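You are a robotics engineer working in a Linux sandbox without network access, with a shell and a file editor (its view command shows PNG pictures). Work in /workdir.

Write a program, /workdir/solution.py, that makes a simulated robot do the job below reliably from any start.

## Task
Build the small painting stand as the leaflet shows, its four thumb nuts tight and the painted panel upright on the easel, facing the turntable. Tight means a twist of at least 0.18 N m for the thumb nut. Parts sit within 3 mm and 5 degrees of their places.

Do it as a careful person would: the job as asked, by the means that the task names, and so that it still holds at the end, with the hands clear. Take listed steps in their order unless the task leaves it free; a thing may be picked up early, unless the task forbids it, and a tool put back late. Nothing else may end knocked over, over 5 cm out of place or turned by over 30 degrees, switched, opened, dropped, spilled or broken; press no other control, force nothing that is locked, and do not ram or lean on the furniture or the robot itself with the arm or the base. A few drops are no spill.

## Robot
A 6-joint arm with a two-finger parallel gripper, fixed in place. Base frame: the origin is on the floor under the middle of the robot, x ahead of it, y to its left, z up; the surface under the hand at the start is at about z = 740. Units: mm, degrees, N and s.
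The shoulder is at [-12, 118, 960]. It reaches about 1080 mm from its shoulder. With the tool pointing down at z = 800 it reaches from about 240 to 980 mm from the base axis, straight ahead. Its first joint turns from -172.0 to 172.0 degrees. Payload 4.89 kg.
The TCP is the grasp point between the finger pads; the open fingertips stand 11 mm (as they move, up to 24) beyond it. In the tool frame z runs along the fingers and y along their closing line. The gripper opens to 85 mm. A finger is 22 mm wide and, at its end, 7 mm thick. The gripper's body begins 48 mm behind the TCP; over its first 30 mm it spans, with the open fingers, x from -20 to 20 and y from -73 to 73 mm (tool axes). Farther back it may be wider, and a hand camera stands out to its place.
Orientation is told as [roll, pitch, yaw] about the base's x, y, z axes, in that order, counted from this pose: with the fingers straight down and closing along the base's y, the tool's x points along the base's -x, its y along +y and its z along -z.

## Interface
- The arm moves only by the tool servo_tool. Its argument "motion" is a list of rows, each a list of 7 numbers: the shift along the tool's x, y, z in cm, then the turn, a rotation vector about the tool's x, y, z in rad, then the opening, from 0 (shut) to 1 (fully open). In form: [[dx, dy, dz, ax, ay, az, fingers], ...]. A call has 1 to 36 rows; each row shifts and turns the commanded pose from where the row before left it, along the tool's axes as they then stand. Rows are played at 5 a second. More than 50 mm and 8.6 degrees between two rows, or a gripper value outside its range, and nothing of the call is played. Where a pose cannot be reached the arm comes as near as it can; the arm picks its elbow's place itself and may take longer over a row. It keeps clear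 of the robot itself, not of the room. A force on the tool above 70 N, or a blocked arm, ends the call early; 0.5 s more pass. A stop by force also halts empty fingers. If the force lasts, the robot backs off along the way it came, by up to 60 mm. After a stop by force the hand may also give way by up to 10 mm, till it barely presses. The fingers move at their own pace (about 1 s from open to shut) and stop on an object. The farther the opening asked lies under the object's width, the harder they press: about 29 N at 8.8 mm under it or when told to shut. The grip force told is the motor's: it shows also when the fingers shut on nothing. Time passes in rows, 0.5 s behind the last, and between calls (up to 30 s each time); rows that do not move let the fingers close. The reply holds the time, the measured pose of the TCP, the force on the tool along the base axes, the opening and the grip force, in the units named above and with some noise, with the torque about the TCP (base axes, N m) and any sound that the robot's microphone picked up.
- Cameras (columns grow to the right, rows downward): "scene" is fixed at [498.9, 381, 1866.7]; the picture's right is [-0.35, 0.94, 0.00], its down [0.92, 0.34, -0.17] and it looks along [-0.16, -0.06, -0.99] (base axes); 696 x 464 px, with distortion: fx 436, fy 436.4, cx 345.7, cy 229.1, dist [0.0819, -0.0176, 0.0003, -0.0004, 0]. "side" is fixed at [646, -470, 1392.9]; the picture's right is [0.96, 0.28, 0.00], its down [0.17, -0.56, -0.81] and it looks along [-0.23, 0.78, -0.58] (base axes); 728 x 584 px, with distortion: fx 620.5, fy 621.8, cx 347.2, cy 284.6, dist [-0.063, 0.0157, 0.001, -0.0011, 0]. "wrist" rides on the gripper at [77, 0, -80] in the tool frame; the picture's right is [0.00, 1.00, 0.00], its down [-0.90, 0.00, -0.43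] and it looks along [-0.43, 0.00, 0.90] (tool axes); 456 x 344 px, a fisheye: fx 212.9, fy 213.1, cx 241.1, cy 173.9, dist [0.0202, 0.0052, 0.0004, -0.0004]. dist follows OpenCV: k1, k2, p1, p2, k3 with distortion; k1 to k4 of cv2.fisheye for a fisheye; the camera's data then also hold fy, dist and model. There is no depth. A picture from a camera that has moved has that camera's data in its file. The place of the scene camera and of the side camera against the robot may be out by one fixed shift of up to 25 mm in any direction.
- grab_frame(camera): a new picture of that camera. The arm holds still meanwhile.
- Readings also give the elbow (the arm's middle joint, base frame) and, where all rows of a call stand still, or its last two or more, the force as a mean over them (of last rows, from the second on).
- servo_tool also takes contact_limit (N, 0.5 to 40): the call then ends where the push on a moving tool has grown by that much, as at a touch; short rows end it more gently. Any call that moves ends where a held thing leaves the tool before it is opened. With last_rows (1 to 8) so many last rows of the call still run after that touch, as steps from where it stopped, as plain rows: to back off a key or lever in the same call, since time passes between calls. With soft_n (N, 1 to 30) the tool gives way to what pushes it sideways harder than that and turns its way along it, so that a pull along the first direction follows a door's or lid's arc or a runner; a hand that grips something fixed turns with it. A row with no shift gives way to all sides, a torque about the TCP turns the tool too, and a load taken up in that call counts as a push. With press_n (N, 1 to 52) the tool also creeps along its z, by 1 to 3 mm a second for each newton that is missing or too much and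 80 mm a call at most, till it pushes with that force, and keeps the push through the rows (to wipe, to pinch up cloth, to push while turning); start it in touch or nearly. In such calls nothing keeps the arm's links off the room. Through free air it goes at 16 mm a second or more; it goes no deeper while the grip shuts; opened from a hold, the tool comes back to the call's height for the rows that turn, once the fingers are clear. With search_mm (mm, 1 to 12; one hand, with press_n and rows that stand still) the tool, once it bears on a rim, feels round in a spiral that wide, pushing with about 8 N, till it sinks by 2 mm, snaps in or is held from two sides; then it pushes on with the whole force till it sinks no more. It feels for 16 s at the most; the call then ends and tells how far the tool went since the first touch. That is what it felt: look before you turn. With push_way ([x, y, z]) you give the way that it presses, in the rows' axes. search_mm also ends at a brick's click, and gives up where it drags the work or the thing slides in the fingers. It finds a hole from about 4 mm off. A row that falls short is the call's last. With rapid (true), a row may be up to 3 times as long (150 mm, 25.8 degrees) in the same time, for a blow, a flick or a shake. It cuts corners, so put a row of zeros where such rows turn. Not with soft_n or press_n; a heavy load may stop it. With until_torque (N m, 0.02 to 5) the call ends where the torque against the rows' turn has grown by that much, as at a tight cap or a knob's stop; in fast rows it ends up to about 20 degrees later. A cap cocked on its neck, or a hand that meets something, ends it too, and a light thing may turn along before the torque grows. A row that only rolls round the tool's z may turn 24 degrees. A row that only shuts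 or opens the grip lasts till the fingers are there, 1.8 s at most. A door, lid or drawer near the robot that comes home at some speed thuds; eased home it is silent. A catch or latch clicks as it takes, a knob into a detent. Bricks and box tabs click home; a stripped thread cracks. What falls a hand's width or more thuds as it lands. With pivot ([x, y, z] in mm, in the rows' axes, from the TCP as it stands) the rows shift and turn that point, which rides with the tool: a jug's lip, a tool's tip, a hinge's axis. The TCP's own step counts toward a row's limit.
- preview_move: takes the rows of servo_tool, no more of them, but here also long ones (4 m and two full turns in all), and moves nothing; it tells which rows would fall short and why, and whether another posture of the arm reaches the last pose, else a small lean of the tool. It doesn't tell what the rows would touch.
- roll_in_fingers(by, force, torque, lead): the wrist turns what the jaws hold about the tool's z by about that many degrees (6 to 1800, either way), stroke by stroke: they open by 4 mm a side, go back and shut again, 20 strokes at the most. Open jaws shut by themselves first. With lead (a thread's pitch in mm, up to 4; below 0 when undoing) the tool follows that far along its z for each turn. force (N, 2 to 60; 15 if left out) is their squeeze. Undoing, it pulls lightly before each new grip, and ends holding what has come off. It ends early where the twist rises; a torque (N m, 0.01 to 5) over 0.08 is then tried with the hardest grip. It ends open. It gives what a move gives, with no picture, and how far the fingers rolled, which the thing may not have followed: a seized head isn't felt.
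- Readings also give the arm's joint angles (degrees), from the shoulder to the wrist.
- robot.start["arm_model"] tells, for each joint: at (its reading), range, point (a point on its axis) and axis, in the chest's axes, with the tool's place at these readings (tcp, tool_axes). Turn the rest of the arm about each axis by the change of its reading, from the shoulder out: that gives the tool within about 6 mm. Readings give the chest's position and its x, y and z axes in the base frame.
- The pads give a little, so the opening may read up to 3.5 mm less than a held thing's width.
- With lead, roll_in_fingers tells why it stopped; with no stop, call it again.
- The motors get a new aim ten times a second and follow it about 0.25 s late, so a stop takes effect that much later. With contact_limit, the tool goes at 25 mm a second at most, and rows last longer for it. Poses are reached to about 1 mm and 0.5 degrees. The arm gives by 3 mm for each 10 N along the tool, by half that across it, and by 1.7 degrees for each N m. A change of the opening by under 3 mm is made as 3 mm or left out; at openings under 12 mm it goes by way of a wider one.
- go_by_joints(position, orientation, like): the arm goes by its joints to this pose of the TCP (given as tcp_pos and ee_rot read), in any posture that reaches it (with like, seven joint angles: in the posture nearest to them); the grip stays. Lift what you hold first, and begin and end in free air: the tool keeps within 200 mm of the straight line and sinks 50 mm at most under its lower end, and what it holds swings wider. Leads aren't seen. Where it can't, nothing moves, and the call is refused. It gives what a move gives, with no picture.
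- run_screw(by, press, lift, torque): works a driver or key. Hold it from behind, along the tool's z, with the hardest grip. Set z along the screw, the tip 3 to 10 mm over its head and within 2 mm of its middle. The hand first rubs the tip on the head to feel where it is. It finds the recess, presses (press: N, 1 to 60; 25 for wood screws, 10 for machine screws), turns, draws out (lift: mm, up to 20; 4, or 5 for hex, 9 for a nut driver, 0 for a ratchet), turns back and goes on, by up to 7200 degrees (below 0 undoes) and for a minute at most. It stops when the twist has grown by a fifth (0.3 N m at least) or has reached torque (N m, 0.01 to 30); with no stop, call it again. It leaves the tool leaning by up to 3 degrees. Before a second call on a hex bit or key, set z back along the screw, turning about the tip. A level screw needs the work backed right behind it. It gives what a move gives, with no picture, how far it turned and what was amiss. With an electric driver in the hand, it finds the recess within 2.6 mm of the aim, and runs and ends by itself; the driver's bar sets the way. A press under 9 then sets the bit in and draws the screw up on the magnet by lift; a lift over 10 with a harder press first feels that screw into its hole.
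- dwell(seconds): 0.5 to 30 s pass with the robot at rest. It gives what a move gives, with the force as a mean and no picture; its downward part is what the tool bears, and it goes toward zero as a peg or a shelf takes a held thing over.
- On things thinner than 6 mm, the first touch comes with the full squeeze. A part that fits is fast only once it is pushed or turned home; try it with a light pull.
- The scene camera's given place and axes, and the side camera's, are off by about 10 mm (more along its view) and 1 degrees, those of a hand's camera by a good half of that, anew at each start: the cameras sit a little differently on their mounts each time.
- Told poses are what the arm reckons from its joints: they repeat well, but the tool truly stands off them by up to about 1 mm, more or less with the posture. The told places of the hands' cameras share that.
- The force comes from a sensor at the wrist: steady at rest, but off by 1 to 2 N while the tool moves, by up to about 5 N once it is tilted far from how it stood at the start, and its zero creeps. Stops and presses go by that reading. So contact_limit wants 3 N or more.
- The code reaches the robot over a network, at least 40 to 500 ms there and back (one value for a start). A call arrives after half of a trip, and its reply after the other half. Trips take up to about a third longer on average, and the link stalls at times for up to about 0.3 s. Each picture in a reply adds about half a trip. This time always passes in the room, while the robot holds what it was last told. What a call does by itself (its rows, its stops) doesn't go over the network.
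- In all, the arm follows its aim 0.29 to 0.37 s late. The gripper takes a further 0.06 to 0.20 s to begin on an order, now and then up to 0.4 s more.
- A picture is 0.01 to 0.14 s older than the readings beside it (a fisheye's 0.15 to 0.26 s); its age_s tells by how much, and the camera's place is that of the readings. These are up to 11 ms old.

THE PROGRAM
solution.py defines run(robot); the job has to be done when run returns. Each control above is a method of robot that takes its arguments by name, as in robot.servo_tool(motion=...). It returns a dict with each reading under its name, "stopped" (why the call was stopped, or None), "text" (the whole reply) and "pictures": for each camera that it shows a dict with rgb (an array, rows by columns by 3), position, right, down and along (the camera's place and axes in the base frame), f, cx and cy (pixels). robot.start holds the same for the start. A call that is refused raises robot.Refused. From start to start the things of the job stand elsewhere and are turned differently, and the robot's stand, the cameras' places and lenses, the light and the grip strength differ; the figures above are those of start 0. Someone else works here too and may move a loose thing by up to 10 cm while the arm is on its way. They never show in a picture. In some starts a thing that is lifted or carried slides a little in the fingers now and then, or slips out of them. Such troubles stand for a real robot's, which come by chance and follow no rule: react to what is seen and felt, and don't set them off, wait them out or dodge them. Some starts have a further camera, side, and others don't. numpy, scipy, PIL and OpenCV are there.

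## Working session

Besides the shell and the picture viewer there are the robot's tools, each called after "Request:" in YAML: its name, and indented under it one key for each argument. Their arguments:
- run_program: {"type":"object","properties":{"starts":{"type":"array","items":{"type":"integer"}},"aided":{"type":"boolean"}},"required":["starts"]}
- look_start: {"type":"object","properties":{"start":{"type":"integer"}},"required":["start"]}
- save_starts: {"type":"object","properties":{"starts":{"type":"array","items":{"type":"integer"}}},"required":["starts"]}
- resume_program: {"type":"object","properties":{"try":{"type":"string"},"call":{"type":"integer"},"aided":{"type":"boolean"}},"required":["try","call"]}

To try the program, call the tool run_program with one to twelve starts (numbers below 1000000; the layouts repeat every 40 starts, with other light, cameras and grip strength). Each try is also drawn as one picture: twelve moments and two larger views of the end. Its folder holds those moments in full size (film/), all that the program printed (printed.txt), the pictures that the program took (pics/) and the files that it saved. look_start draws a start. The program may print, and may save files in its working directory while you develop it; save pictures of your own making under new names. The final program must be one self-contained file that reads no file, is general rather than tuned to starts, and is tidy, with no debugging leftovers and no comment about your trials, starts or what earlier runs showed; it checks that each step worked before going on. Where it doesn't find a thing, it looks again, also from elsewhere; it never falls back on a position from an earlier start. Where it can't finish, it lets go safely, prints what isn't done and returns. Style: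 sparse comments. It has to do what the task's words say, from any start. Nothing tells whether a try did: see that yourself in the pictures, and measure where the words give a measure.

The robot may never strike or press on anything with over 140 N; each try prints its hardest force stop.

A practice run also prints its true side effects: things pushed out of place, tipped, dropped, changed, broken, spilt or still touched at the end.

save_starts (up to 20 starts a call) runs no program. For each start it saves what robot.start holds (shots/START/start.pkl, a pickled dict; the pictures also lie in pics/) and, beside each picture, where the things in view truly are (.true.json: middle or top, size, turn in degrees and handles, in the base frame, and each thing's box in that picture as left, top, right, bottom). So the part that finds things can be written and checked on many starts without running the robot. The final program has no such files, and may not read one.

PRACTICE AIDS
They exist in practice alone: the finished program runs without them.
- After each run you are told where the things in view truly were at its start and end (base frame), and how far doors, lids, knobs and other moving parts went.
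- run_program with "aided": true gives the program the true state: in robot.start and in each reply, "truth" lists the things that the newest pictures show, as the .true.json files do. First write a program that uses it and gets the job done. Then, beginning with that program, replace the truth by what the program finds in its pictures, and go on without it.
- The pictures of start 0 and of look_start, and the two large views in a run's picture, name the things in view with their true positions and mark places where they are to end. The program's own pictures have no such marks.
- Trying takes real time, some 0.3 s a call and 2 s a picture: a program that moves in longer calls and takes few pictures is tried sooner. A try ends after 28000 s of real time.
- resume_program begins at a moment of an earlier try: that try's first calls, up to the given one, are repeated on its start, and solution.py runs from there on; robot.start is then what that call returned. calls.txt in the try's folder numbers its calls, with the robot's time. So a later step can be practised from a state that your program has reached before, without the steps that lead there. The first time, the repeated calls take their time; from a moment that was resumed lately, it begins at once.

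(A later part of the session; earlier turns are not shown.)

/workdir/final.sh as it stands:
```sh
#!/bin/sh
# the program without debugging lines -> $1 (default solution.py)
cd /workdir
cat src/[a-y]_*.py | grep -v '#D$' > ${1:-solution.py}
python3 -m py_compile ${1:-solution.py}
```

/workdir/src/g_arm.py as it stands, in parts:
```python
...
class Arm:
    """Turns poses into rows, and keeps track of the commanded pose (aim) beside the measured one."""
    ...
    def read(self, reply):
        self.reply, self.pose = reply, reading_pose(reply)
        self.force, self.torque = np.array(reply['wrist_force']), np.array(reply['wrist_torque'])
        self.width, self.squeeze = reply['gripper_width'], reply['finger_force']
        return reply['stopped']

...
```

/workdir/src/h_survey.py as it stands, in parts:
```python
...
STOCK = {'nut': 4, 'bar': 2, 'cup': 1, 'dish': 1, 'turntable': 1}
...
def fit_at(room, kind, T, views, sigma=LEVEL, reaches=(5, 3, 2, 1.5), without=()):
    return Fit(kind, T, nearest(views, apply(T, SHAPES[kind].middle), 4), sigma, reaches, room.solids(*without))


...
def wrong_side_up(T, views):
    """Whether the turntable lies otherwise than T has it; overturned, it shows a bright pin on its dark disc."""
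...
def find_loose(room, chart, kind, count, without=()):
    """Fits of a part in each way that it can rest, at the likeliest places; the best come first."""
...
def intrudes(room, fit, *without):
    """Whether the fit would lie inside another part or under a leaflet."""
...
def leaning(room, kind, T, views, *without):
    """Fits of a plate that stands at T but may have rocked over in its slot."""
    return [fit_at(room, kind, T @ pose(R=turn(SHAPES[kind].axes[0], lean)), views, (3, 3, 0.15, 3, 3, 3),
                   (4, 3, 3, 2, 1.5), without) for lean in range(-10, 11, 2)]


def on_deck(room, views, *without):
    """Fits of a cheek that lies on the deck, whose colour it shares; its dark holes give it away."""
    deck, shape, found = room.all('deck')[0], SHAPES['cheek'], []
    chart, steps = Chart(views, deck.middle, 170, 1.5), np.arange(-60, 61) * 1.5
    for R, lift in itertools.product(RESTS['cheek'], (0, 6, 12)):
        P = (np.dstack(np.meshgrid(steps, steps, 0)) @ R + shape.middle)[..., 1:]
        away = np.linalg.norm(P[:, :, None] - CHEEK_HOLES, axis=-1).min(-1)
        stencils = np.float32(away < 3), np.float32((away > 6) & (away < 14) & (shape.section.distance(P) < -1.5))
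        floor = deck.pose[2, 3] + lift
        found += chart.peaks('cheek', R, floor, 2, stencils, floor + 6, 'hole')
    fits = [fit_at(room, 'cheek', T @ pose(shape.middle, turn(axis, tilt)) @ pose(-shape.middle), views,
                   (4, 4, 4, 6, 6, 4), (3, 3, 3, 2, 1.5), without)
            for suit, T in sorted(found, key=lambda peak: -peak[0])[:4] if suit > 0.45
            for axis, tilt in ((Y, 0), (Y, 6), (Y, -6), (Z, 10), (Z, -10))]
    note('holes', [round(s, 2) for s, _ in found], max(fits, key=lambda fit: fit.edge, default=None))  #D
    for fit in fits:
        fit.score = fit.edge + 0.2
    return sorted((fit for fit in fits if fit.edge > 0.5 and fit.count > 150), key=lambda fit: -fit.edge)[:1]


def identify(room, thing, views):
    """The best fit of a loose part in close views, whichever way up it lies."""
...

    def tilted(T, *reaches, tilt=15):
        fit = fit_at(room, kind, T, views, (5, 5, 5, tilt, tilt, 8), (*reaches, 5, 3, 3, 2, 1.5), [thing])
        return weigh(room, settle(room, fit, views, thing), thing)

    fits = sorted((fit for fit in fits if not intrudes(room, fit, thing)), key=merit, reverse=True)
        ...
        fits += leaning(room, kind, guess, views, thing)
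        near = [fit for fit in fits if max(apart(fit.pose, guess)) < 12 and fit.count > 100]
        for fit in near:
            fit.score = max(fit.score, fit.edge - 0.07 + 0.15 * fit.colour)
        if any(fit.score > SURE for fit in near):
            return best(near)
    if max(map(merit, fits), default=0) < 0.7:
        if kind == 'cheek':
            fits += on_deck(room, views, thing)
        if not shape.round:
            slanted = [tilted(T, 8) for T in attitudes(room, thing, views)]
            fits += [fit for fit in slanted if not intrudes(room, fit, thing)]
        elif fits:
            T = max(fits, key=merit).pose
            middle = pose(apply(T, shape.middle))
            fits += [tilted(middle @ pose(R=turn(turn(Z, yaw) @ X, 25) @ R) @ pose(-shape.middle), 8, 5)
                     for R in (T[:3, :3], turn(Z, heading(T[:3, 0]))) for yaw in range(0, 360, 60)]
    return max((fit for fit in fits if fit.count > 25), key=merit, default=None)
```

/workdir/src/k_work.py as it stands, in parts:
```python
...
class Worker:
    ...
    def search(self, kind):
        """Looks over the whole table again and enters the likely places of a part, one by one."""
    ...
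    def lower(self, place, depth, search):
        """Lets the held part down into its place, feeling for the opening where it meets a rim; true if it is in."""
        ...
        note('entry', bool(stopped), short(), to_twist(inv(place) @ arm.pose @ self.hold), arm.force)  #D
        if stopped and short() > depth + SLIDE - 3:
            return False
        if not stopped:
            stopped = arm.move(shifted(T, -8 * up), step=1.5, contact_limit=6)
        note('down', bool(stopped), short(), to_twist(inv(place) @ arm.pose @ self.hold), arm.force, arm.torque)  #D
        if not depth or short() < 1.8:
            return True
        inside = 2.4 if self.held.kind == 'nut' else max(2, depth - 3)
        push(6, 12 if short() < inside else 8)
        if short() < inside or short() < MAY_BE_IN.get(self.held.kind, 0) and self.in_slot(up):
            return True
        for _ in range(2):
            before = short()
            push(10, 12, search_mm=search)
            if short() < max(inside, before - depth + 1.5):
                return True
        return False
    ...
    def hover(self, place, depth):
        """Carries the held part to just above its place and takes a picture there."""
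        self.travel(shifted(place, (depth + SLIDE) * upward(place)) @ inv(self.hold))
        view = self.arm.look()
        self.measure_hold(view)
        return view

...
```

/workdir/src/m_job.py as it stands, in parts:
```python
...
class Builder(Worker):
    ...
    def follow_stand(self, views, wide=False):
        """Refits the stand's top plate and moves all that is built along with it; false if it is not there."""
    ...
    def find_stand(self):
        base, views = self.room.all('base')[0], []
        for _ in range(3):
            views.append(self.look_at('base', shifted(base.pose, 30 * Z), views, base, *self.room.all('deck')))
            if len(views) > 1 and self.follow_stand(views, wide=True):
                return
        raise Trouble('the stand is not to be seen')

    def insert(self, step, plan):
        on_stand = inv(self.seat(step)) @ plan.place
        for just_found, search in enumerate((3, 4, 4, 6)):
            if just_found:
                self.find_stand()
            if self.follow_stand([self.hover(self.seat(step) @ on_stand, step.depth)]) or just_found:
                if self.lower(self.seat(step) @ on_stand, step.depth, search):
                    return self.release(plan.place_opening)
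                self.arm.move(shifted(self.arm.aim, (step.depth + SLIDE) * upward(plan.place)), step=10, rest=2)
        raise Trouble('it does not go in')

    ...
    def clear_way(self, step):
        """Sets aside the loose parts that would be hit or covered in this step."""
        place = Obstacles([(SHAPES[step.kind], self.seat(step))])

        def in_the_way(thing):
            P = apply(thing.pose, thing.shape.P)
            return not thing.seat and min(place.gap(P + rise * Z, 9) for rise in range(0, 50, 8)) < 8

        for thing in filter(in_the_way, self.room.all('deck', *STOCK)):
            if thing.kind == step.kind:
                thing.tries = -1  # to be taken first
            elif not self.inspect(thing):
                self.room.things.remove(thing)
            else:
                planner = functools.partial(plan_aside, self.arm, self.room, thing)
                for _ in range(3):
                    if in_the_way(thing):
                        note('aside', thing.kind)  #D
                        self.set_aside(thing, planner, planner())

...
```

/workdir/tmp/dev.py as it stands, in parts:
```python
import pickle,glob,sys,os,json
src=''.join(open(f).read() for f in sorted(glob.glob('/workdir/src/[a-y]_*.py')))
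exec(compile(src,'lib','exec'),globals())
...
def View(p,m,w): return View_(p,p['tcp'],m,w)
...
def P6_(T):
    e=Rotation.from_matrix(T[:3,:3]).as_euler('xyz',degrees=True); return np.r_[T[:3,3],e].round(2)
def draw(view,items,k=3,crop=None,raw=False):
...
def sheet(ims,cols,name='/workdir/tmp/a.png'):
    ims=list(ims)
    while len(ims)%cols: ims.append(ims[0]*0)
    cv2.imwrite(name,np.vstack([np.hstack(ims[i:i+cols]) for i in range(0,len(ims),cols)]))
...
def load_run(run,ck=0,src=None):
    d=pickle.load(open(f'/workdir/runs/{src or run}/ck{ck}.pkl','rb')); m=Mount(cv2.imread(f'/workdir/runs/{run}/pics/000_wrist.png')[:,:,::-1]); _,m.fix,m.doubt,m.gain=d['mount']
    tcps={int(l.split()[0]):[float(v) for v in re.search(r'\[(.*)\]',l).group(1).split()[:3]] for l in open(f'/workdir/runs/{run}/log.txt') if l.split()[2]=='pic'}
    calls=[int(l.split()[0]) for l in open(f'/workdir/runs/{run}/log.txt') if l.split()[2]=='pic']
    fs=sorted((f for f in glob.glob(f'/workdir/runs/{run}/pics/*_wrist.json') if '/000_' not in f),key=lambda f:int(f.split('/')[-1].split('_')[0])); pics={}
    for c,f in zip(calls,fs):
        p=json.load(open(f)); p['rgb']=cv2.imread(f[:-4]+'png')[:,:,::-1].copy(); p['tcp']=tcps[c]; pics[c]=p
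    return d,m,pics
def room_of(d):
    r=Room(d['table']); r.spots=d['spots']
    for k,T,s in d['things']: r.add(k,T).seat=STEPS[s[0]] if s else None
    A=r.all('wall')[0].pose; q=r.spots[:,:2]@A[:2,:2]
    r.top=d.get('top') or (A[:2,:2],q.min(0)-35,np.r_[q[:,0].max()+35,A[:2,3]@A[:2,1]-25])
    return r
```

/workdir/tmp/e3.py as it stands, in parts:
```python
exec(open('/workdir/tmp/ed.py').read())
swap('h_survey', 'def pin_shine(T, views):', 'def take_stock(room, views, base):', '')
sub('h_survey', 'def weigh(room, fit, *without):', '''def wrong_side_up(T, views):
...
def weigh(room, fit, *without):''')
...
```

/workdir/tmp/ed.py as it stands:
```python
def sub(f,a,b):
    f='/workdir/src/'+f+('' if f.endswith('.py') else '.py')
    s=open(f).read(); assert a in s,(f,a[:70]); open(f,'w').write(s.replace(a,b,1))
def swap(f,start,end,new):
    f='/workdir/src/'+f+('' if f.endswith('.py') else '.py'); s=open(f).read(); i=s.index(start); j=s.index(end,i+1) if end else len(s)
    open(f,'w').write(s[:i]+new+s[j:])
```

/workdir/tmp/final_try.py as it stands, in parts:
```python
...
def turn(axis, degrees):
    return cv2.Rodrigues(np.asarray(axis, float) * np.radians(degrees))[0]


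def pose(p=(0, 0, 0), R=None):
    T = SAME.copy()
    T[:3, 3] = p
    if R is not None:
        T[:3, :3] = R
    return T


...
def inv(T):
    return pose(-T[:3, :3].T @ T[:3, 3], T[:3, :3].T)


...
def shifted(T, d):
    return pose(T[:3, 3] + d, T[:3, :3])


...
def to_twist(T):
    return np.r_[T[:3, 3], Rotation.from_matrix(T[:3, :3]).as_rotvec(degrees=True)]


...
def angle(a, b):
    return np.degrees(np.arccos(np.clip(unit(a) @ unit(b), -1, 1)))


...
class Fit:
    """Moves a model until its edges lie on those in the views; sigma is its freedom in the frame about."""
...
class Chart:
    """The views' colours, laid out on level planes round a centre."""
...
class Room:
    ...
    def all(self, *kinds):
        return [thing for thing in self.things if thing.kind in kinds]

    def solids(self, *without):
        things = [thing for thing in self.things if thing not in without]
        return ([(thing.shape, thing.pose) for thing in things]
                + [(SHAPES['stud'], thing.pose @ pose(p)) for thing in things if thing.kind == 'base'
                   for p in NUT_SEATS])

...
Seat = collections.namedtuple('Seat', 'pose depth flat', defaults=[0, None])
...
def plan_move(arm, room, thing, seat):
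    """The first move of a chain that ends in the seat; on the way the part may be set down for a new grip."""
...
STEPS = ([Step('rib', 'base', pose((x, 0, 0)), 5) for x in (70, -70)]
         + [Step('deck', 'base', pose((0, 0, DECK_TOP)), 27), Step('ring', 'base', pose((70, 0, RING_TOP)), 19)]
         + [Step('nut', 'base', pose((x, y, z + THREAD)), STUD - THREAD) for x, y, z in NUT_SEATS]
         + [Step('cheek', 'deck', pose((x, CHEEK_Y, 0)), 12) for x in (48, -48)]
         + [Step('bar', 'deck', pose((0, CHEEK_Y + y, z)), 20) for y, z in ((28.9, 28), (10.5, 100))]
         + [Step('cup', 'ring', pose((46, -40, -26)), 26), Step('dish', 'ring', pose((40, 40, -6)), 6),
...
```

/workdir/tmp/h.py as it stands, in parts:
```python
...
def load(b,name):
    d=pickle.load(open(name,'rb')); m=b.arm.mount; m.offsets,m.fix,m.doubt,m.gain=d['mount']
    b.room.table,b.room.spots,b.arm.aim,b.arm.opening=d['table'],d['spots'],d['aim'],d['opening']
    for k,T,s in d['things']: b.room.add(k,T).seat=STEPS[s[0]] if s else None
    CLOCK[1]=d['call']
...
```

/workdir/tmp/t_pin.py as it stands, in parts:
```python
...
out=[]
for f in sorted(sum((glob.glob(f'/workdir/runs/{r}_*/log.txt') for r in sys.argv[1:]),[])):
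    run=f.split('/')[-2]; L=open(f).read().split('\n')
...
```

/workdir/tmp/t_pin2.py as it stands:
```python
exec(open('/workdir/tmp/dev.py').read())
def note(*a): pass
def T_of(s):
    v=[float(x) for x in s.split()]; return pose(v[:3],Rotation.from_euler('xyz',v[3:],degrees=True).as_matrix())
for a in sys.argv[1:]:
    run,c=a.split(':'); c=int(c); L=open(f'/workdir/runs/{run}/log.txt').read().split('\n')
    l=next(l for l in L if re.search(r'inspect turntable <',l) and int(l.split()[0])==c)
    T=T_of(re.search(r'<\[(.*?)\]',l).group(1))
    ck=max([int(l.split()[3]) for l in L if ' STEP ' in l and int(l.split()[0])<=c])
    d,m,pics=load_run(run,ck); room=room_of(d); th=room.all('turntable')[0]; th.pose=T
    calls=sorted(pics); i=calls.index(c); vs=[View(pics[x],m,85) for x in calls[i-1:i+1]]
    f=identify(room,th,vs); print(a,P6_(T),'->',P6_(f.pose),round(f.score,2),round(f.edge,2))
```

View /workdir/tmp/a.png

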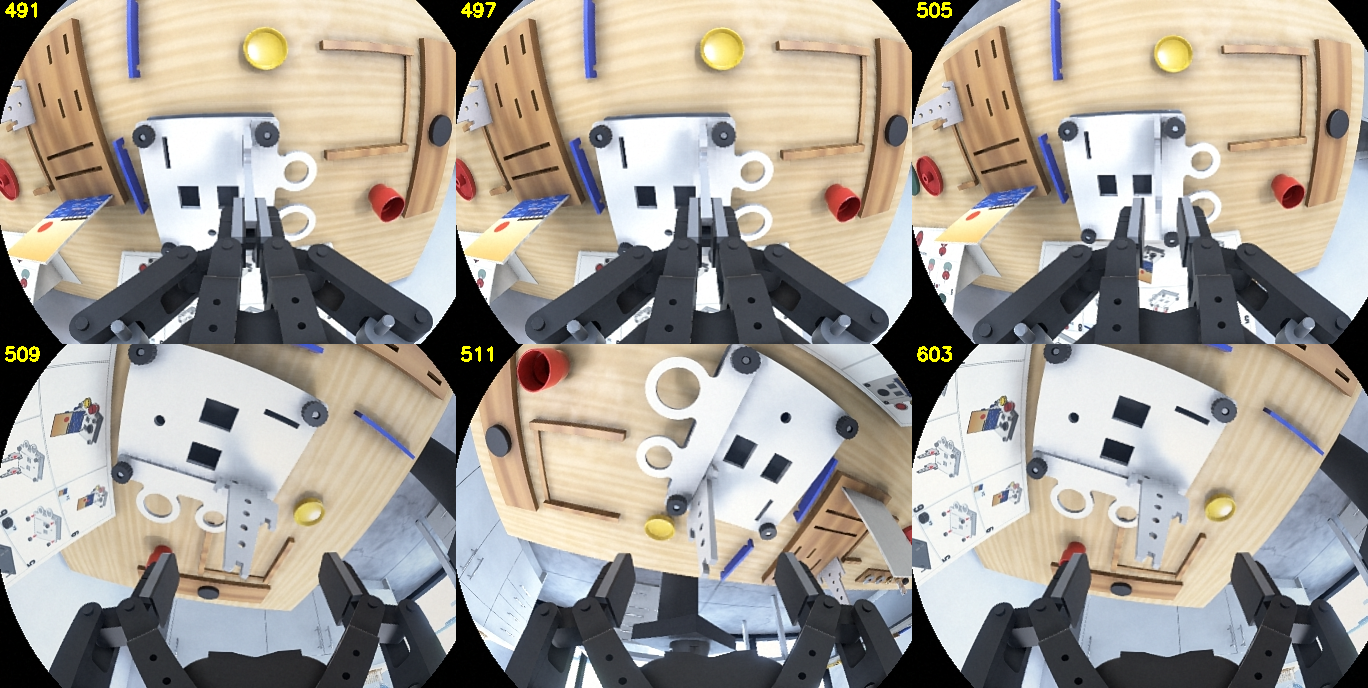

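```bash
cd /workdir && cat > tmp/st3.py <<'EOF'
import glob,re,collections,numpy as np,sys
D=collections.defaultdict(list)
for f in sorted(sum((glob.glob(f'runs/{r}_*/log.txt') for r in sys.argv[1:]),[])):
    L=[l.split(None,2) for l in open(f) if ' pic ' not in l]; run=f.split('/')[1].replace('_start',':'); last=None
    for i,(c,t,l) in enumerate(L):
        w=l.split()
        if w[0]=='down': last=(float(w[2]),'d')
        if w[0]=='push':
            m=re.search(r' (-?\d+\.\d\d) \[',l); last=(float(m.group(1)),'s' if 'search' in l else 'p')
        if w[0]=='pick': last=None
        if w[0]=='check' and last:
            j=i
            while L[j][2].startswith(('check','stand')): j+=1
            D[w[1]].append((last[0],last[1]+('!' if L[j][2].startswith('TROUBLE') else ''),run+'@'+c)); last=None
for k in sorted(D):
    v=sorted(D[k],reverse=True); print(k,len(v),'med',v[len(v)//2][0],' '.join(f'{a}{b}({c})' for a,b,c in v[:12]))
EOF
python3 tmp/st3.py 025 026 027 028 030 031 032
cat > tmp/t_ch.py <<'EOF'
exec(open('/workdir/tmp/dev.py').read())
def note(*a): pass
d,m,pics=load_run('032_start159',9); room=room_of(d); th=sorted(room.all('cheek'),key=lambda t:t.pose[0,3])[0]
seat=room.all('deck')[0].pose@STEPS[8].seat; th.pose=shifted(seat,8.8*Z)
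calls=[c for c in sorted(pics) if 505<=c<=511 or 600<=c<=603]; print(calls)
vs=[View(pics[x],m,85) for x in calls[1:]]
best_=None
for z in range(-2,16,2):
    fs=leaning(room,'cheek',shifted(seat,z*Z),vs,th); f=max(fs,key=lambda f:f.edge); print(z,to_twist(inv(seat)@f.pose),round(f.edge,2))
for z in (0,4,8,12):
  for a in (-6,-3,0,3,6):
    f=Fit('cheek',shifted(seat,z*Z)@pose(R=turn(X,a)),vs,(4,4,4,3,3,3),(7,5,3,2,1.5),room.solids(th)); print(z,a,to_twist(inv(seat)@f.pose),round(f.edge,2))
    if not best_ or f.edge>best_.edge: best_=f
sheet([draw(v,[('cheek',best_.pose)],4,(450,500)) for v in vs[:3]]+[draw(v,[('cheek',seat)],4,(450,500)) for v in vs[:3]],3)
EOF
python3 tmp/t_ch.py
```

```text
bar 133 med -1.9 7.41p!(027:111@747) 3.35p(032:144@593) 1.46d(032:148@578) 0.48d!(027:112@603) 0.39d(030:120@185) 0.36p(025:47@583) 0.26d(025:49@585) 0.21d(031:86@895) 0.21d(028:66@575) 0.21d(027:106@450) 0.16d!(027:112@533) 0.13d(028:55@605)
cheek 138 med -0.39 10.01s!(027:104@285) 8.87s!(032:159@505) 5.28s(025:51@509) 0.69d(030:120@130) 0.37d(030:119@149) 0.26d(026:85@605) 0.23d(030:120@157) 0.22d(028:60@554) 0.21d(025:44@531) 0.19d(031:75@585) 0.19d(025:43@536) 0.18d(026:61@530)
cup 65 med -0.69 20.22p!(027:97@582) 20.15p!(027:97@503) 18.72p!(027:96@580) 13.25p(026:84@657) 8.76p!(027:97@616) 7.76p(027:105@633) 5.37p!(027:104@665) 3.82p!(027:106@616) 3.81p(027:112@753) 3.63p!(027:104@786) 3.21p!(027:106@540) 3.15p!(027:104@700)
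deck 84 med -0.11 6.42p(031:86@130) 6.04p(031:78@128) 5.66p(031:79@146) 0.52d(031:73@104) 0.48d(030:120@101) 0.27d(026:85@109) 0.23d(030:113@129) 0.23d(027:93@132) 0.22d(032:159@103) 0.22d(028:65@102) 0.21d(030:115@104) 0.18d(027:96@132)
dish 69 med -0.59 1.47d!(027:112@867) 1.01d!(027:111@1194) 0.92p!(027:104@905) 0.82d!(027:112@808) 0.59d!(027:111@1114) 0.5d!(027:106@704) 0.44d!(027:106@768) 0.38d(028:55@674) 0.37d!(027:104@874) 0.3d!(027:106@674) 0.13d!(027:105@775) 0.08p!(027:93@659)
nut 231 med 0.9 3.57p(028:60@214) 3.39p!(031:79@193) 3.29p!(031:79@305) 2.24p(026:62@174) 1.83p(026:84@219) 1.72d(031:86@222) 1.67d(028:56@193) 1.63d(028:57@217) 1.57p(031:72@200) 1.57d(026:62@220) 1.54d(025:44@195) 1.53d(031:72@223)
panel 49 med -0.67 9.26p(030:120@285) 4.88p(026:62@784) 3.4p(026:84@821) 3.04p(032:159@865) 0.22d(026:52@903) 0.16d(025:51@690) -0.02d(025:44@823) -0.08d(026:63@778) -0.17d(028:53@664) -0.27d(031:86@1085) -0.28d(026:85@803) -0.32d(032:146@669)
rib 163 med -0.37 11.34p(026:88@88) 10.8p(031:71@94) 4.79p(032:152@62) 3.9p(031:86@61) 2.47p(025:51@103) 2.44p(026:85@62) 2.32s(025:40@68) 2.07p(025:47@63) 1.24p(026:88@60) 0.84p(028:70@56) 0.83d(025:47@86) 0.75d(030:113@83)
ring 71 med -0.26 5.81p!(032:143@156) 3.56p(026:54@150) 2.52p!(026:63@128) 1.56p!(032:143@126) 0.38d(027:110@152) 0.24d(026:52@124) 0.15d(025:44@126) 0.13d(028:53@151) 0.12d(032:160@126) 0.1d(028:55@124) 0.07d(031:81@125) 0.06d(032:142@155)
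turntable 55 med -1.2 3.08p(028:56@655) 2.6p(032:160@686) 0.28d(031:86@1062) -0.06d(030:116@204) -0.47d(026:52@880) -0.58d(031:83@688) -0.81d(028:68@646) -0.84d(032:148@678) -0.84d(031:75@722) -0.88d(031:77@652) -0.92d(026:76@705) -0.96d(028:66@667)
[505, 509, 511, 601, 603]
-2 [ 1.8   3.27 -1.65  4.37 -3.76 -1.35] 0.35
0 [ 1.73  3.24  0.19  4.35 -4.   -1.39] 0.37
2 [ 1.37  3.13  2.13  4.05 -3.59 -1.42] 0.4
4 [ 1.24  2.98  4.19  4.39 -3.42 -1.3 ] 0.38
6 [ 0.49  4.39  6.5   7.81 -1.95 -1.04] 0.45
8 [ 0.83  3.25  8.14  5.53 -2.73 -0.73] 0.39
10 [ 1.33  2.22 10.24  4.27 -3.21 -0.38] 0.34
12 [ 1.11  2.46 12.16  4.8  -3.03 -0.43] 0.36
14 [ 1.23  2.41 14.1   5.14 -3.14 -0.27] 0.36
0 -6 [ 0.93 -0.12 -2.69 -3.58 -2.83 -1.41] 0.28
0 -3 [-1.92 -2.08 -3.98 -2.91 -1.75 -6.1 ] 0.24
0 0 [ 2.38  0.04  3.34  2.91 -3.81 -1.34] 0.34
0 3 [ 2.88 -0.15  8.43  3.99 -3.95 -0.66] 0.35
0 6 [-0.1   5.53  7.43 12.07  0.11 -0.72] 0.68
4 -6 [ 0.94  0.7   0.37 -4.53 -3.5  -1.1 ] 0.29
4 -3 [ 1.73 -0.25  0.5  -0.62 -2.63 -0.93] 0.29
4 0 [ 2.95 -0.43  8.74  3.82 -3.9  -0.6 ] 0.35
4 3 [ 3.36 -2.05 11.21  2.25 -4.25 -0.43] 0.35
4 6 [-0.1   5.53  7.44 12.06  0.11 -0.72] 0.68
8 -6 [ 0.71  1.46  9.33 -2.76 -2.67 -0.3 ] 0.28
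8 -3 [ 1.73 -1.52  8.27  1.18 -0.82 -0.06] 0.3
8 0 [ 2.73 -1.08 11.29  2.74 -3.85 -0.52] 0.34
8 3 [ 3.62 -2.3  11.73  2.19 -4.39 -0.15] 0.34
8 6 [-0.11  5.53  7.46 12.07  0.12 -0.72] 0.68
12 -6 [ 0.66  0.69 11.6  -4.2  -2.73 -0.02] 0.28
12 -3 [ 1.97 -2.21  8.33  0.86 -0.88 -0.06] 0.3
12 0 [ 2.94 -1.44 11.52  2.62 -3.85 -0.38] 0.35
12 3 [ 3.78 -2.46 11.88  2.12 -4.52 -0.11] 0.35
12 6 [-0.12  5.53  7.47 12.07  0.12 -0.73] 0.68
```

View /workdir/tmp/a.png

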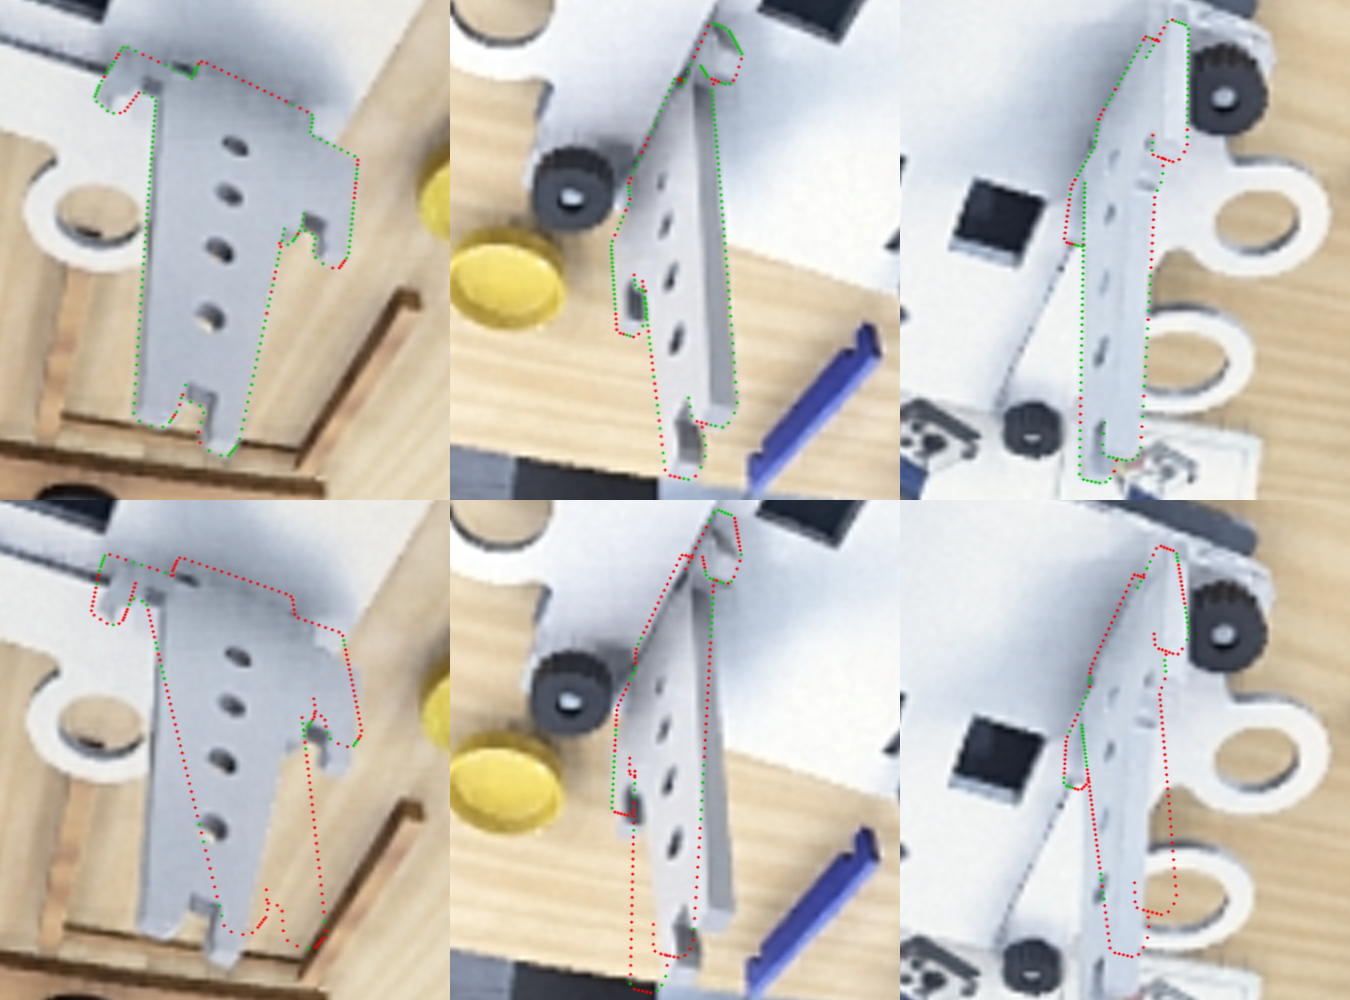

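```bash
cd /workdir && cat > tmp/e4.py <<'EOF'
exec(open('/workdir/tmp/ed.py').read())
sub('k_work', """        inside = 2.4 if self.held.kind == 'nut' else max(2, depth - 3)
""", """        inside = {'nut': 2.4, 'cheek': 6}.get(self.held.kind, max(2, depth - 3))
""")
sub('m_job', """        for just_found, search in enumerate((3, 4, 4, 6)):
            if just_found:
                self.find_stand()
            if self.follow_stand([self.hover(self.seat(step) @ on_stand, step.depth)]) or just_found:
                if self.lower(self.seat(step) @ on_stand, step.depth, search):
""", """        swings = (0, 0, 4, -4, 0) if step.kind == 'cheek' else (0,) * 4  # a cheek may swing in the fingers unseen
        for just_found, (swing, search) in enumerate(zip(swings, (3, 4, 4, 6, 6))):
            if just_found:
                self.find_stand()
            if self.follow_stand([self.hover(self.seat(step) @ on_stand, step.depth)]) or just_found:
                if self.lower(self.seat(step) @ on_stand @ pose(swing * Y), step.depth, search):
""")
sub('m_job', """self.room.all('deck', *STOCK)):""", """self.room.all(step.kind, 'deck', *STOCK)):""")
sub('h_survey', """def on_deck(room, views, *without):""", '''def cocked(room, thing, views):
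    """Fits of a standing cheek that has only one end of its tab in the slot."""
    fits = [fit_at(room, 'cheek', thing.pose @ pose(R=turn(X, pitch)), views, (4, 4, 4, 3, 3, 3), (7, 5, 3, 2, 1.5),
                   [thing]) for pitch in range(-15, 16, 5) if thing.pose[2, 2] > 0.9]
    for fit in fits:
        fit.score = fit.edge + 0.2
    return [fit for fit in fits if fit.edge > 0.58 and fit.count > 150 and angle(fit.pose[:3, 2], Z) > 4]


def on_deck(room, views, *without):''')
sub('h_survey', """            fits += on_deck(room, views, thing)
""", """            fits += on_deck(room, views, thing) + cocked(room, thing, views)
""")
EOF
python3 tmp/e4.py
cat > tmp/t_ch2.py <<'EOF'
exec(open('/workdir/tmp/dev.py').read())
def note(*a): pass
d,m,pics=load_run('032_start159',9); room=room_of(d); th=sorted(room.all('cheek'),key=lambda t:t.pose[0,3])[0]
seat=room.all('deck')[0].pose@STEPS[8].seat
for cs in ((601,603),(509,511),(601,603,511)):
    th.pose=seat@pose((0.8,1.1,8.8),turn(Z,-1.9)); vs=[View(pics[x],m,85) for x in cs]
    for _ in range(2):
        f=identify(room,th,vs); print(cs,to_twist(inv(seat)@f.pose),round(f.edge,2),round(f.score,2)); th.pose=f.pose
s=pickle.load(open('/workdir/shots/39/start.pkl','rb')) if os.path.exists('/workdir/shots/39/start.pkl') else None
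if s:
    class R: start=s
    s['pictures']['wrist']; arm=Arm(R); p=plan_move(arm,room,th,Seat(seat,12)); print(p and (p.cost,P6_(p.grip.pose),P6_(p.place)))
EOF
python3 tmp/t_ch2.py
sed "s#/workdir/src/#/workdir/tmp/src_bak10/#" tmp/dev.py > tmp/dev_old.py; sed 's#tmp/dev.py#tmp/dev_old.py#' tmp/t_pin2.py > tmp/t_pin2o.py; python3 tmp/t_pin2o.py 030_start116:179 027_start111:1229 027_start111:1233; python3 tmp/t_pin2.py 027_start111:1233 027_start111:1235 027_start111:1263;  grep -h "turntable" runs/030_start116/log.txt | cut -c1-150
```

```text
(601, 603) [ 0.05  5.47  7.33 12.08  0.03 -0.64] 0.67 0.87
(601, 603) [ 0.05  5.48  7.33 12.08  0.03 -0.63] 0.67 0.65
(509, 511) [-0.24  5.6   7.54 12.07  0.18 -0.84] 0.71 0.91
(509, 511) [-0.23  5.59  7.53 12.07  0.18 -0.83] 0.71 0.7
(601, 603, 511) [-0.04  5.39  7.45 11.99  0.08 -0.75] 0.67 0.87
(601, 603, 511) [-0.05  5.4   7.45 12.01  0.09 -0.75] 0.67 0.65
(np.float64(0.6782297232836023), array([  0.  ,   9.  , 118.22, 180.  ,   0.  ,  90.  ]), array([425.09, 567.68, 785.54,   0.  ,  -0.  , 128.  ]))
030_start116:179 [360.1 395.3 790.3   0.    0.  138.4] -> [359.9  395.49 790.37  -0.     0.   138.35] -0.09 0.1
027_start111:1229 [306.5 407.9 732.    0.    0.    0. ] -> [306.42 408.14 731.84   0.     0.     0.25] 0.53 0.92
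027_start111:1233 [ 306.4  408.3  760.5 -180.     0.     0.4] -> [ 306.46  408.36  760.49 -180.      0.      0.47] 0.58 0.83
027_start111:1233 [ 306.4  408.3  760.5 -180.     0.     0.4] -> [ 306.46  408.36  760.49 -180.      0.      0.47] 0.58 0.83
027_start111:1235 [306.4 408.4 760.4 180.    0.    0.2] -> [ 306.46  408.66  760.47 -180.     -0.      0.25] 0.56 0.82
027_start111:1263 [ 306.4  408.4  760.5 -180.     0.     0. ] -> [ 306.39  408.43  760.5  -180.      0.      0.03] 0.56 0.82
 28    54 turntable <[ 88.5 649.6 744.2 -2.8 0.7 -0.1] d[ 2.8 -2.9 -7.9 -2.8 0.7 -0.1] e1.00 c0.79 s0.89 n355>
153   370 STEP 4 turntable cpu 89.62
159   389 inspect turntable <[ 88.5 650.5 743. -0. 0. -0.1] d[-0. 0. 0.1 -0. 0. 0. ] e1.00 c0.89 s0.95 n121>
170   418 DROP turntable 11 17 [358.4 397.9 833.8 0.1 0.1 138.3]
179   435 inspect turntable <[360.1 395.3 790.3 -0. -0. 138.4] d[-0.3 -0.5 -0.1 0. -0. -0. ] e0.10 c-0.01 s-0.08 n188>
183   445 inspect turntable <[323.8 457.6 784.9 0. -0. -0. ] d[ 0.2 0. -0.1 0. -0. -0. ] e0.87 c0.55 s0.71 n188>
187   461 inspect turntable <[323.8 457.5 784.9 0. -0. 0.1] d[-0. -0.1 -0.1 0. -0. -0. ] e0.91 c0.52 s0.72 n188>
204   494 check turntable <[358. 397.9 776.4 -0.1 -0. -41.6] d[ 0.3 0.7 -0.6 -0.1 0. 0. ] e1.00 c0.72 s0.86 n63> [ -0.4 1.6 -0.1 0.2 0.1 179.8]
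```

```bash
cd /workdir && cat > tmp/t_pin3.py <<'EOF'
exec(open('/workdir/tmp/dev.py').read())
def note(*a): pass
run,c='027_start111',1229
L=open(f'/workdir/runs/{run}/log.txt').read().split('\n')
ck=max([int(l.split()[3]) for l in L if ' STEP ' in l and int(l.split()[0])<=c])
d,m,pics=load_run(run,ck); room=room_of(d); th=room.all('turntable')[0]; th.pose=pose((306.5,407.9,732))
calls=sorted(pics); i=calls.index(c); vs=[View(pics[x],m,85) for x in calls[i-1:i+1]]
chart=Chart(vs,th.middle,130+th.shape.radius,2.0)
for f in find_loose(room,chart,'turntable',2,[th]): print(P6_(f.pose),round(f.score,2),round(f.edge,2),round(f.colour,2),f.count,intrudes(room,f,th))
T=th.pose@pose((0,0,28),turn(X,180))
f=fit_at(room,'turntable',T,vs,without=[th]); print('flip',P6_(f.pose),f.score,f.edge,f.colour,weigh(room,f,th).score)
sheet([draw(v,[('turntable',f.pose)],3,(400,400)) for v in vs],2)
EOF
python3 tmp/t_pin3.py
```

```text
[309.39 398.93 741.58  -0.64   2.74  -0.27] 0.27 0.43 0.31 106 False
[300.06 410.87 735.18  -1.04   0.63   0.  ] -0.02 0.16 0.17 112 False
[295.59 412.04 765.98 178.76   0.22   0.  ] -0.2 0.23 0.19 149 False
flip [ 306.43  408.01  759.93 -179.95    0.01    0.01] 0.5774758316811303 0.849525781022783 0.30542588 0.5374758399438323
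```

View /workdir/tmp/a.png

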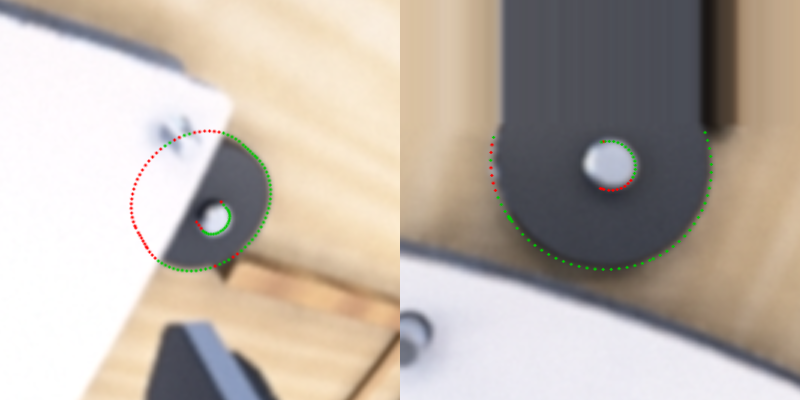

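```bash
cd /workdir && cat > tmp/e5.py <<'EOF'
exec(open('/workdir/tmp/ed.py').read())
sub('h_survey', """    def tilted(T, *reaches, tilt=15):
""", """    def tilted(T, *reaches, tilt=15):
        if kind == 'turntable' and wrong_side_up(T, views):
            T = T @ pose((0, 0, 28), turn(X, 180))
""")
EOF
python3 tmp/e5.py; python3 tmp/t_pin2.py 027_start111:1229 032_start148:653 032_start148:661 028_start57:621 027_start106:838 032_start143:702 027_start96:783 032_start152:691 032_start160:668 027_start104:1071
cat > tmp/t_pin4.py <<'EOF'
exec(open('/workdir/tmp/dev.py').read())
def T_of(s):
    v=[float(x) for x in s.split()]; return pose(v[:3],Rotation.from_euler('xyz',v[3:],degrees=True).as_matrix())
n=0
for f in sorted(sum((glob.glob(f'/workdir/runs/{r}_*/log.txt') for r in ('031','032')),[])):
    run=f.split('/')[-2]; L=open(f).read().split('\n')
    hits=[(int(l.split()[0]),re.search(r'<\[(.*?)\]',l).group(1)) for l in L if 'check turntable <' in l]
    if not hits: continue
    d,m,pics=load_run(run,17); calls=sorted(pics)
    for k,(c,s) in enumerate(hits):
        i=calls.index(c); vs=[View(pics[x],m,85) for x in calls[i-2*(k>0):i+1]]; n+=1
        if wrong_side_up(T_of(s),vs): print('flagged',run,c)
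print(n)
EOF
python3 tmp/t_pin4.py
for d in runs/032_*; do echo $d $(awk '/STEP 8/,/STEP 9/' $d/log.txt | grep turned | tail -4 | awk '{print $4"/"$5"/"$6}'); done
```

```text
027_start111:1229 [306.5 407.9 732.    0.    0.    0. ] -> [306.38 407.81 760.57 180.    -0.    -0.45] 0.52 0.84
032_start148:653 [563.9 268.4 748.7   0.    0.    2.5] -> [563.88 268.26 777.49 180.     0.     0.22] 0.64 0.9
032_start148:661 [563.8 267.8 749.3   0.    0.    3.3] -> [ 563.69  267.95  777.57 -180.     -0.      3.43] 0.48 0.78
028_start57:621 [522.3 396.8 771.8 180.    0.    1.2] -> [522.   397.   743.32   0.     0.     0.05] 0.89 0.99
027_start106:838 [410.9 432.9 731.4   0.    0.   -0.9] -> [410.73 432.66 760.53 180.    -0.     4.45] 0.51 0.85
032_start143:702 [433.9 876.3 740.4   0.    0.    0. ] -> [433.89 876.3  740.4   -0.     0.     0.24] 0.73 0.86
027_start96:783 [129.7 501.  740.1   0.    0.    0.5] -> [129.71 500.94 740.05  -0.     0.    -0.03] 0.8 0.88
032_start152:691 [231.  721.3 742.9   0.    0.   -3. ] -> [230.99 721.29 742.89   0.    -0.    -3.04] 0.91 0.91
032_start160:668 [113.6 463.9 739.7   0.    0.   -1.1] -> [113.57 463.93 739.66  -0.    -0.    -1.52] 0.68 0.88
027_start104:1071 [1048.3  130.2  746.9  -12.3   -7.3    2.3] -> [1030.42  124.95  754.5    21.33   -1.51  151.38] 0.51 0.57
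flagged 032_start148 678
flagged 032_start148 709
42
runs/032_start142 0.26/5.90/True 0.26/2.30/True 0.26/2.40/True 0.26/1.30/True
runs/032_start143 0.26/7.70/True 0.26/5.30/True 0.26/2.40/True 0.26/2.40/True
runs/032_start144 0.26/3.40/True 0.26/3.50/True 0.26/2.20/True 0.26/1.60/True
runs/032_start145 0.26/2.90/True 0.26/18.80/True 0.26/4.50/True 0.26/1.10/True
runs/032_start146 0.26/1.70/True 0.26/0.40/True 0.26/7.80/True 0.26/9.90/True
runs/032_start148 0.26/1.10/True 0.26/1.10/True 0.26/1.10/True 0.26/9.70/True
runs/032_start149 0.26/10.60/True 0.26/0.70/True 0.26/4.60/True 0.26/8.20/True
runs/032_start150 0.26/5.90/True 0.26/1.90/True 0.26/2.30/True 0.26/12.00/True
runs/032_start151 0.26/6.20/True 0.26/4.30/True 0.26/0.80/True 0.26/1.40/True
runs/032_start152 0.26/4.20/True 0.26/1.80/True 0.26/1.00/True 0.26/8.40/True
runs/032_start159 0.26/2.10/True 0.26/3.20/True 0.26/2.00/True 0.26/1.50/True
runs/032_start160 0.26/0.90/True 0.26/2.10/True 0.26/1.10/True 0.26/5.30/True
```

```bash
cd /workdir && cp -r src tmp/src_bak11 && ./final.sh && cat > tmp/lint.py <<'EOF'
import ast,builtins,re,symtable
s=open('/workdir/solution.py').read(); t=ast.parse(s)
import importlib.util; sp=importlib.util.spec_from_file_location('s','/workdir/solution.py'); m=importlib.util.module_from_spec(sp); sp.loader.exec_module(m)
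def walk(tb):
    for y in tb.get_symbols():
        if y.is_global() and y.is_referenced() and not hasattr(m,y.get_name()) and not hasattr(builtins,y.get_name()): print('undefined',y.get_name(),tb.get_name())
    for c in tb.get_children(): walk(c)
walk(symtable.symtable(s,'s','exec'))
names=[n.name for n in ast.walk(t) if isinstance(n,(ast.FunctionDef,ast.ClassDef))]+[x.id for n in t.body if isinstance(n,ast.Assign) for g in n.targets for x in ast.walk(g) if isinstance(x,ast.Name)]
for n in names:
    if len(re.findall(r'\b'+n+r'\b',s))<2 and n!='run': print('unused',n)
print(len(s.split('\n')),'lines; long:',[i+1 for i,l in enumerate(s.split('\n')) if len(l)>120])
EOF
python3 tmp/lint.py; grep -n "note(\|save(\|pickle\|open(\|#D\|print(" solution.py; grep -n "#" solution.py | grep -v "# ------"
```

```text
undefined sx top
undefined sy top
undefined x top
undefined y top
undefined s top
undefined z top
undefined kind top
unused block
unused feel
2189 lines; long: []
2184:        print('The painting stand is built.')
2186:        print(f'Stopped, as {trouble}. Not done: {", ".join(builder.undone() or ["the last check"])}.')
245:# The stand's frame lies on top of the base plate, with its front towards -y.
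249:THREAD, STUD = 6, 13  # how far the thread and the stud stand above a nut's seat
259:CHEEK_HOLES = [(1.7, 24), (3.7, 46), (5.7, 68), (7.7, 90), (10.5, 113), (28.9, 41), (-27, 13)]  # with its notches
300:MAST = (24, 31, 42, 75, 90, 105, 130), (-45, -18, -15, -13, -7, -2, 6)  # how far the upper arm may lean back
396:FAINT = ('cheek', 'panel')  # their colours hardly stand out from what is behind them
397:GLOSSY = ('cup', 'dish')  # they mirror the table, which softens their outlines
1020:        gap = min(gap, obstacles.gap(P[shape.P[:, 2] > 7]), key=abs)  # its pin may stand in a hole
1283:# A point between the pads, the closing line, the width there, how far the fingertips may pass the point
1284:# (None for a plate that lies flat and is taken by its edges) and a cost.
1306:SKEWS = (22, 30, 37, 44)  # between a flat panel and the fingers that pinch its edge
1473:        side = turn(X, 70) if kind == 'turntable' else ON_SIDE  # left on its rim, the turntable falls on its face
1484:    if kind == 'ring':  # left on its straight edge, it falls the right way up
1584:BOLTED = 8  # the nuts are tightened after so many steps
1591:SLIDE = 19  # how far a part may have slid in the fingers unseen
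1592:MAY_BE_IN = {'rib': SLIDE, 'panel': SLIDE, 'nut': 5}  # stopped no higher than this, a part is felt for walls round it
1593:EDGE_ON = ('rib', 'cheek', 'panel')  # held so that the camera sees little but their edge
1962:        swings = (0, 0, 4, -4, 0) if step.kind == 'cheek' else (0,) * 4  # a cheek may swing in the fingers unseen
2021:                thing.tries = -1  # to be taken first
```

```bash
cd /workdir && grep -n "def block" -B2 -A6 src/*.py; python3 - <<'EOF'
import ast,collections
t=ast.parse(open('/workdir/solution.py').read())
st=collections.Counter(); ld=collections.Counter()
for n in ast.walk(t):
    if isinstance(n,ast.Attribute): (st if isinstance(n.ctx,ast.Store) else ld)[n.attr]+=1
print([a for a in st if not ld[a]], ld['force'], ld['torque'], ld['squeeze'])
for f in ast.walk(t):
    if isinstance(f,ast.FunctionDef):
        s={n.id for n in ast.walk(f) if isinstance(n,ast.Name) and isinstance(n.ctx,ast.Store)}|{a.arg for a in f.args.args+f.args.kwonlyargs}
        l={n.id for n in ast.walk(f) if isinstance(n,ast.Name) and isinstance(n.ctx,ast.Load)}
        u=s-l-{'_','self'}
        if u: print(f.name,u)
EOF
grep -n "soft_n\|\.force\|\.torque\|\.squeeze" solution.py
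```

```text
src/a_geom.py-238-
src/a_geom.py-239-
src/a_geom.py:240:def block(hx, hy, z0, z1, x=0, y=0):
src/a_geom.py-241-    return Plate([rectangle(x, y, hx, hy)], z0, z1, face_edges=True, step=5)
['torque', 'squeeze'] 1 0 0
edges {'outline'}
817:        self.force, self.torque = np.array(reply['wrist_force']), np.array(reply['wrist_torque'])
818:        self.width, self.squeeze = reply['gripper_width'], reply['finger_force']
829:        if stopped or 'press_n' in options or 'soft_n' in options:
877:        return self.force
```

```bash
cd /workdir && grep -n "def edges" -A26 src/a_geom.py | head -80; sed -n '232,241p' src/a_geom.py
```

```text
145:    def edges(self, eye, outline=False):
146-        """Edge points facing the eye, their tangents and the way out of the solid."""
147-        a, b = (((eye - self.P) * N).sum(1) > 0 for N in (self.A, self.B))
148-        keep = a & self.main if self.face_edges and not outline else a != b
149-        return self.P[keep], self.T[keep], np.where(a[:, None], self.B, self.A)[keep]
150-
151-    def far_edge(self, P):
152-        """The edge across the side face from a flat plate's top edge; the two are easily mistaken."""
153-        return P - 2 * (P @ self.axes[2] - self.mid)[:, None] * self.axes[2] if self.face_edges else P
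154-
155-    def hides(self, P, eye):
156-        rays = eye - P
157-        start, end = ray_span(P, rays, self.low, self.high)
158-        hit = end > start
159-        if not hit.any():
160-            return hit
161-        s = start[hit, None] + (end - start)[hit, None] * np.arange(0.02, 1, 0.04)
162-        hit[hit] = (self.distance(P[hit, None] + s[..., None] * rays[hit, None]) < -0.4).any(1)
163-        return hit
164-
165-
166-class Plate(Solid):
167-    """An outline with holes, drawn out from w0 to w1; axes names where its u, v and w point."""
168-
169-    def __init__(self, loops, w0, w1, axes=(X, Y, Z), face_edges=False, step=2.5):
170-        self.section, self.axes = Section(loops), np.array(axes)
171-        self.mid, self.half, self.face_edges = (w0 + w1) / 2, (w1 - w0) / 2, face_edges
--
223:    def edges(self, eye, outline=False):
224-        found = [super().edges(eye)]
225-        reach, way = np.hypot(*eye[:2]) + 1e-9, np.arctan2(eye[1], eye[0])
226-        for p, q, n in zip(self.profile, np.roll(self.profile, -1, 0), self.normals):
227-            cos = (p[0] * n[0] - (eye[2] - p[1]) * n[1]) / (reach * n[0]) if n[0] > 0.3 else 1
228-            if abs(cos) < 1:
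229-                count = max(1, int(np.linalg.norm(q - p) / 2))
230-                line = p + (q - p) * (np.arange(count)[:, None] + 0.5) / count
231-                for a in way + np.arccos(cos) * np.array([1, -1]):
232-                    frame = np.array([(np.cos(a), np.sin(a), 0), Z])
233-                    found.append([line @ frame] + [np.tile(v @ frame, (count, 1)) for v in (unit(q - p), n)])
234-        return [np.vstack(v) for v in zip(*found)]
235-
236-    def distance(self, P):
237-        return self.section.distance(np.stack([np.hypot(P[..., 0], P[..., 1]), P[..., 2]], -1))
238-
239-
240-def block(hx, hy, z0, z1, x=0, y=0):
241-    return Plate([rectangle(x, y, hx, hy)], z0, z1, face_edges=True, step=5)
                    frame = np.array([(np.cos(a), np.sin(a), 0), Z])
                    found.append([line @ frame] + [np.tile(v @ frame, (count, 1)) for v in (unit(q - p), n)])
        return [np.vstack(v) for v in zip(*found)]

    def distance(self, P):
        return self.section.distance(np.stack([np.hypot(P[..., 0], P[..., 1]), P[..., 2]], -1))


def block(hx, hy, z0, z1, x=0, y=0):
    return Plate([rectangle(x, y, hx, hy)], z0, z1, face_edges=True, step=5)
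```

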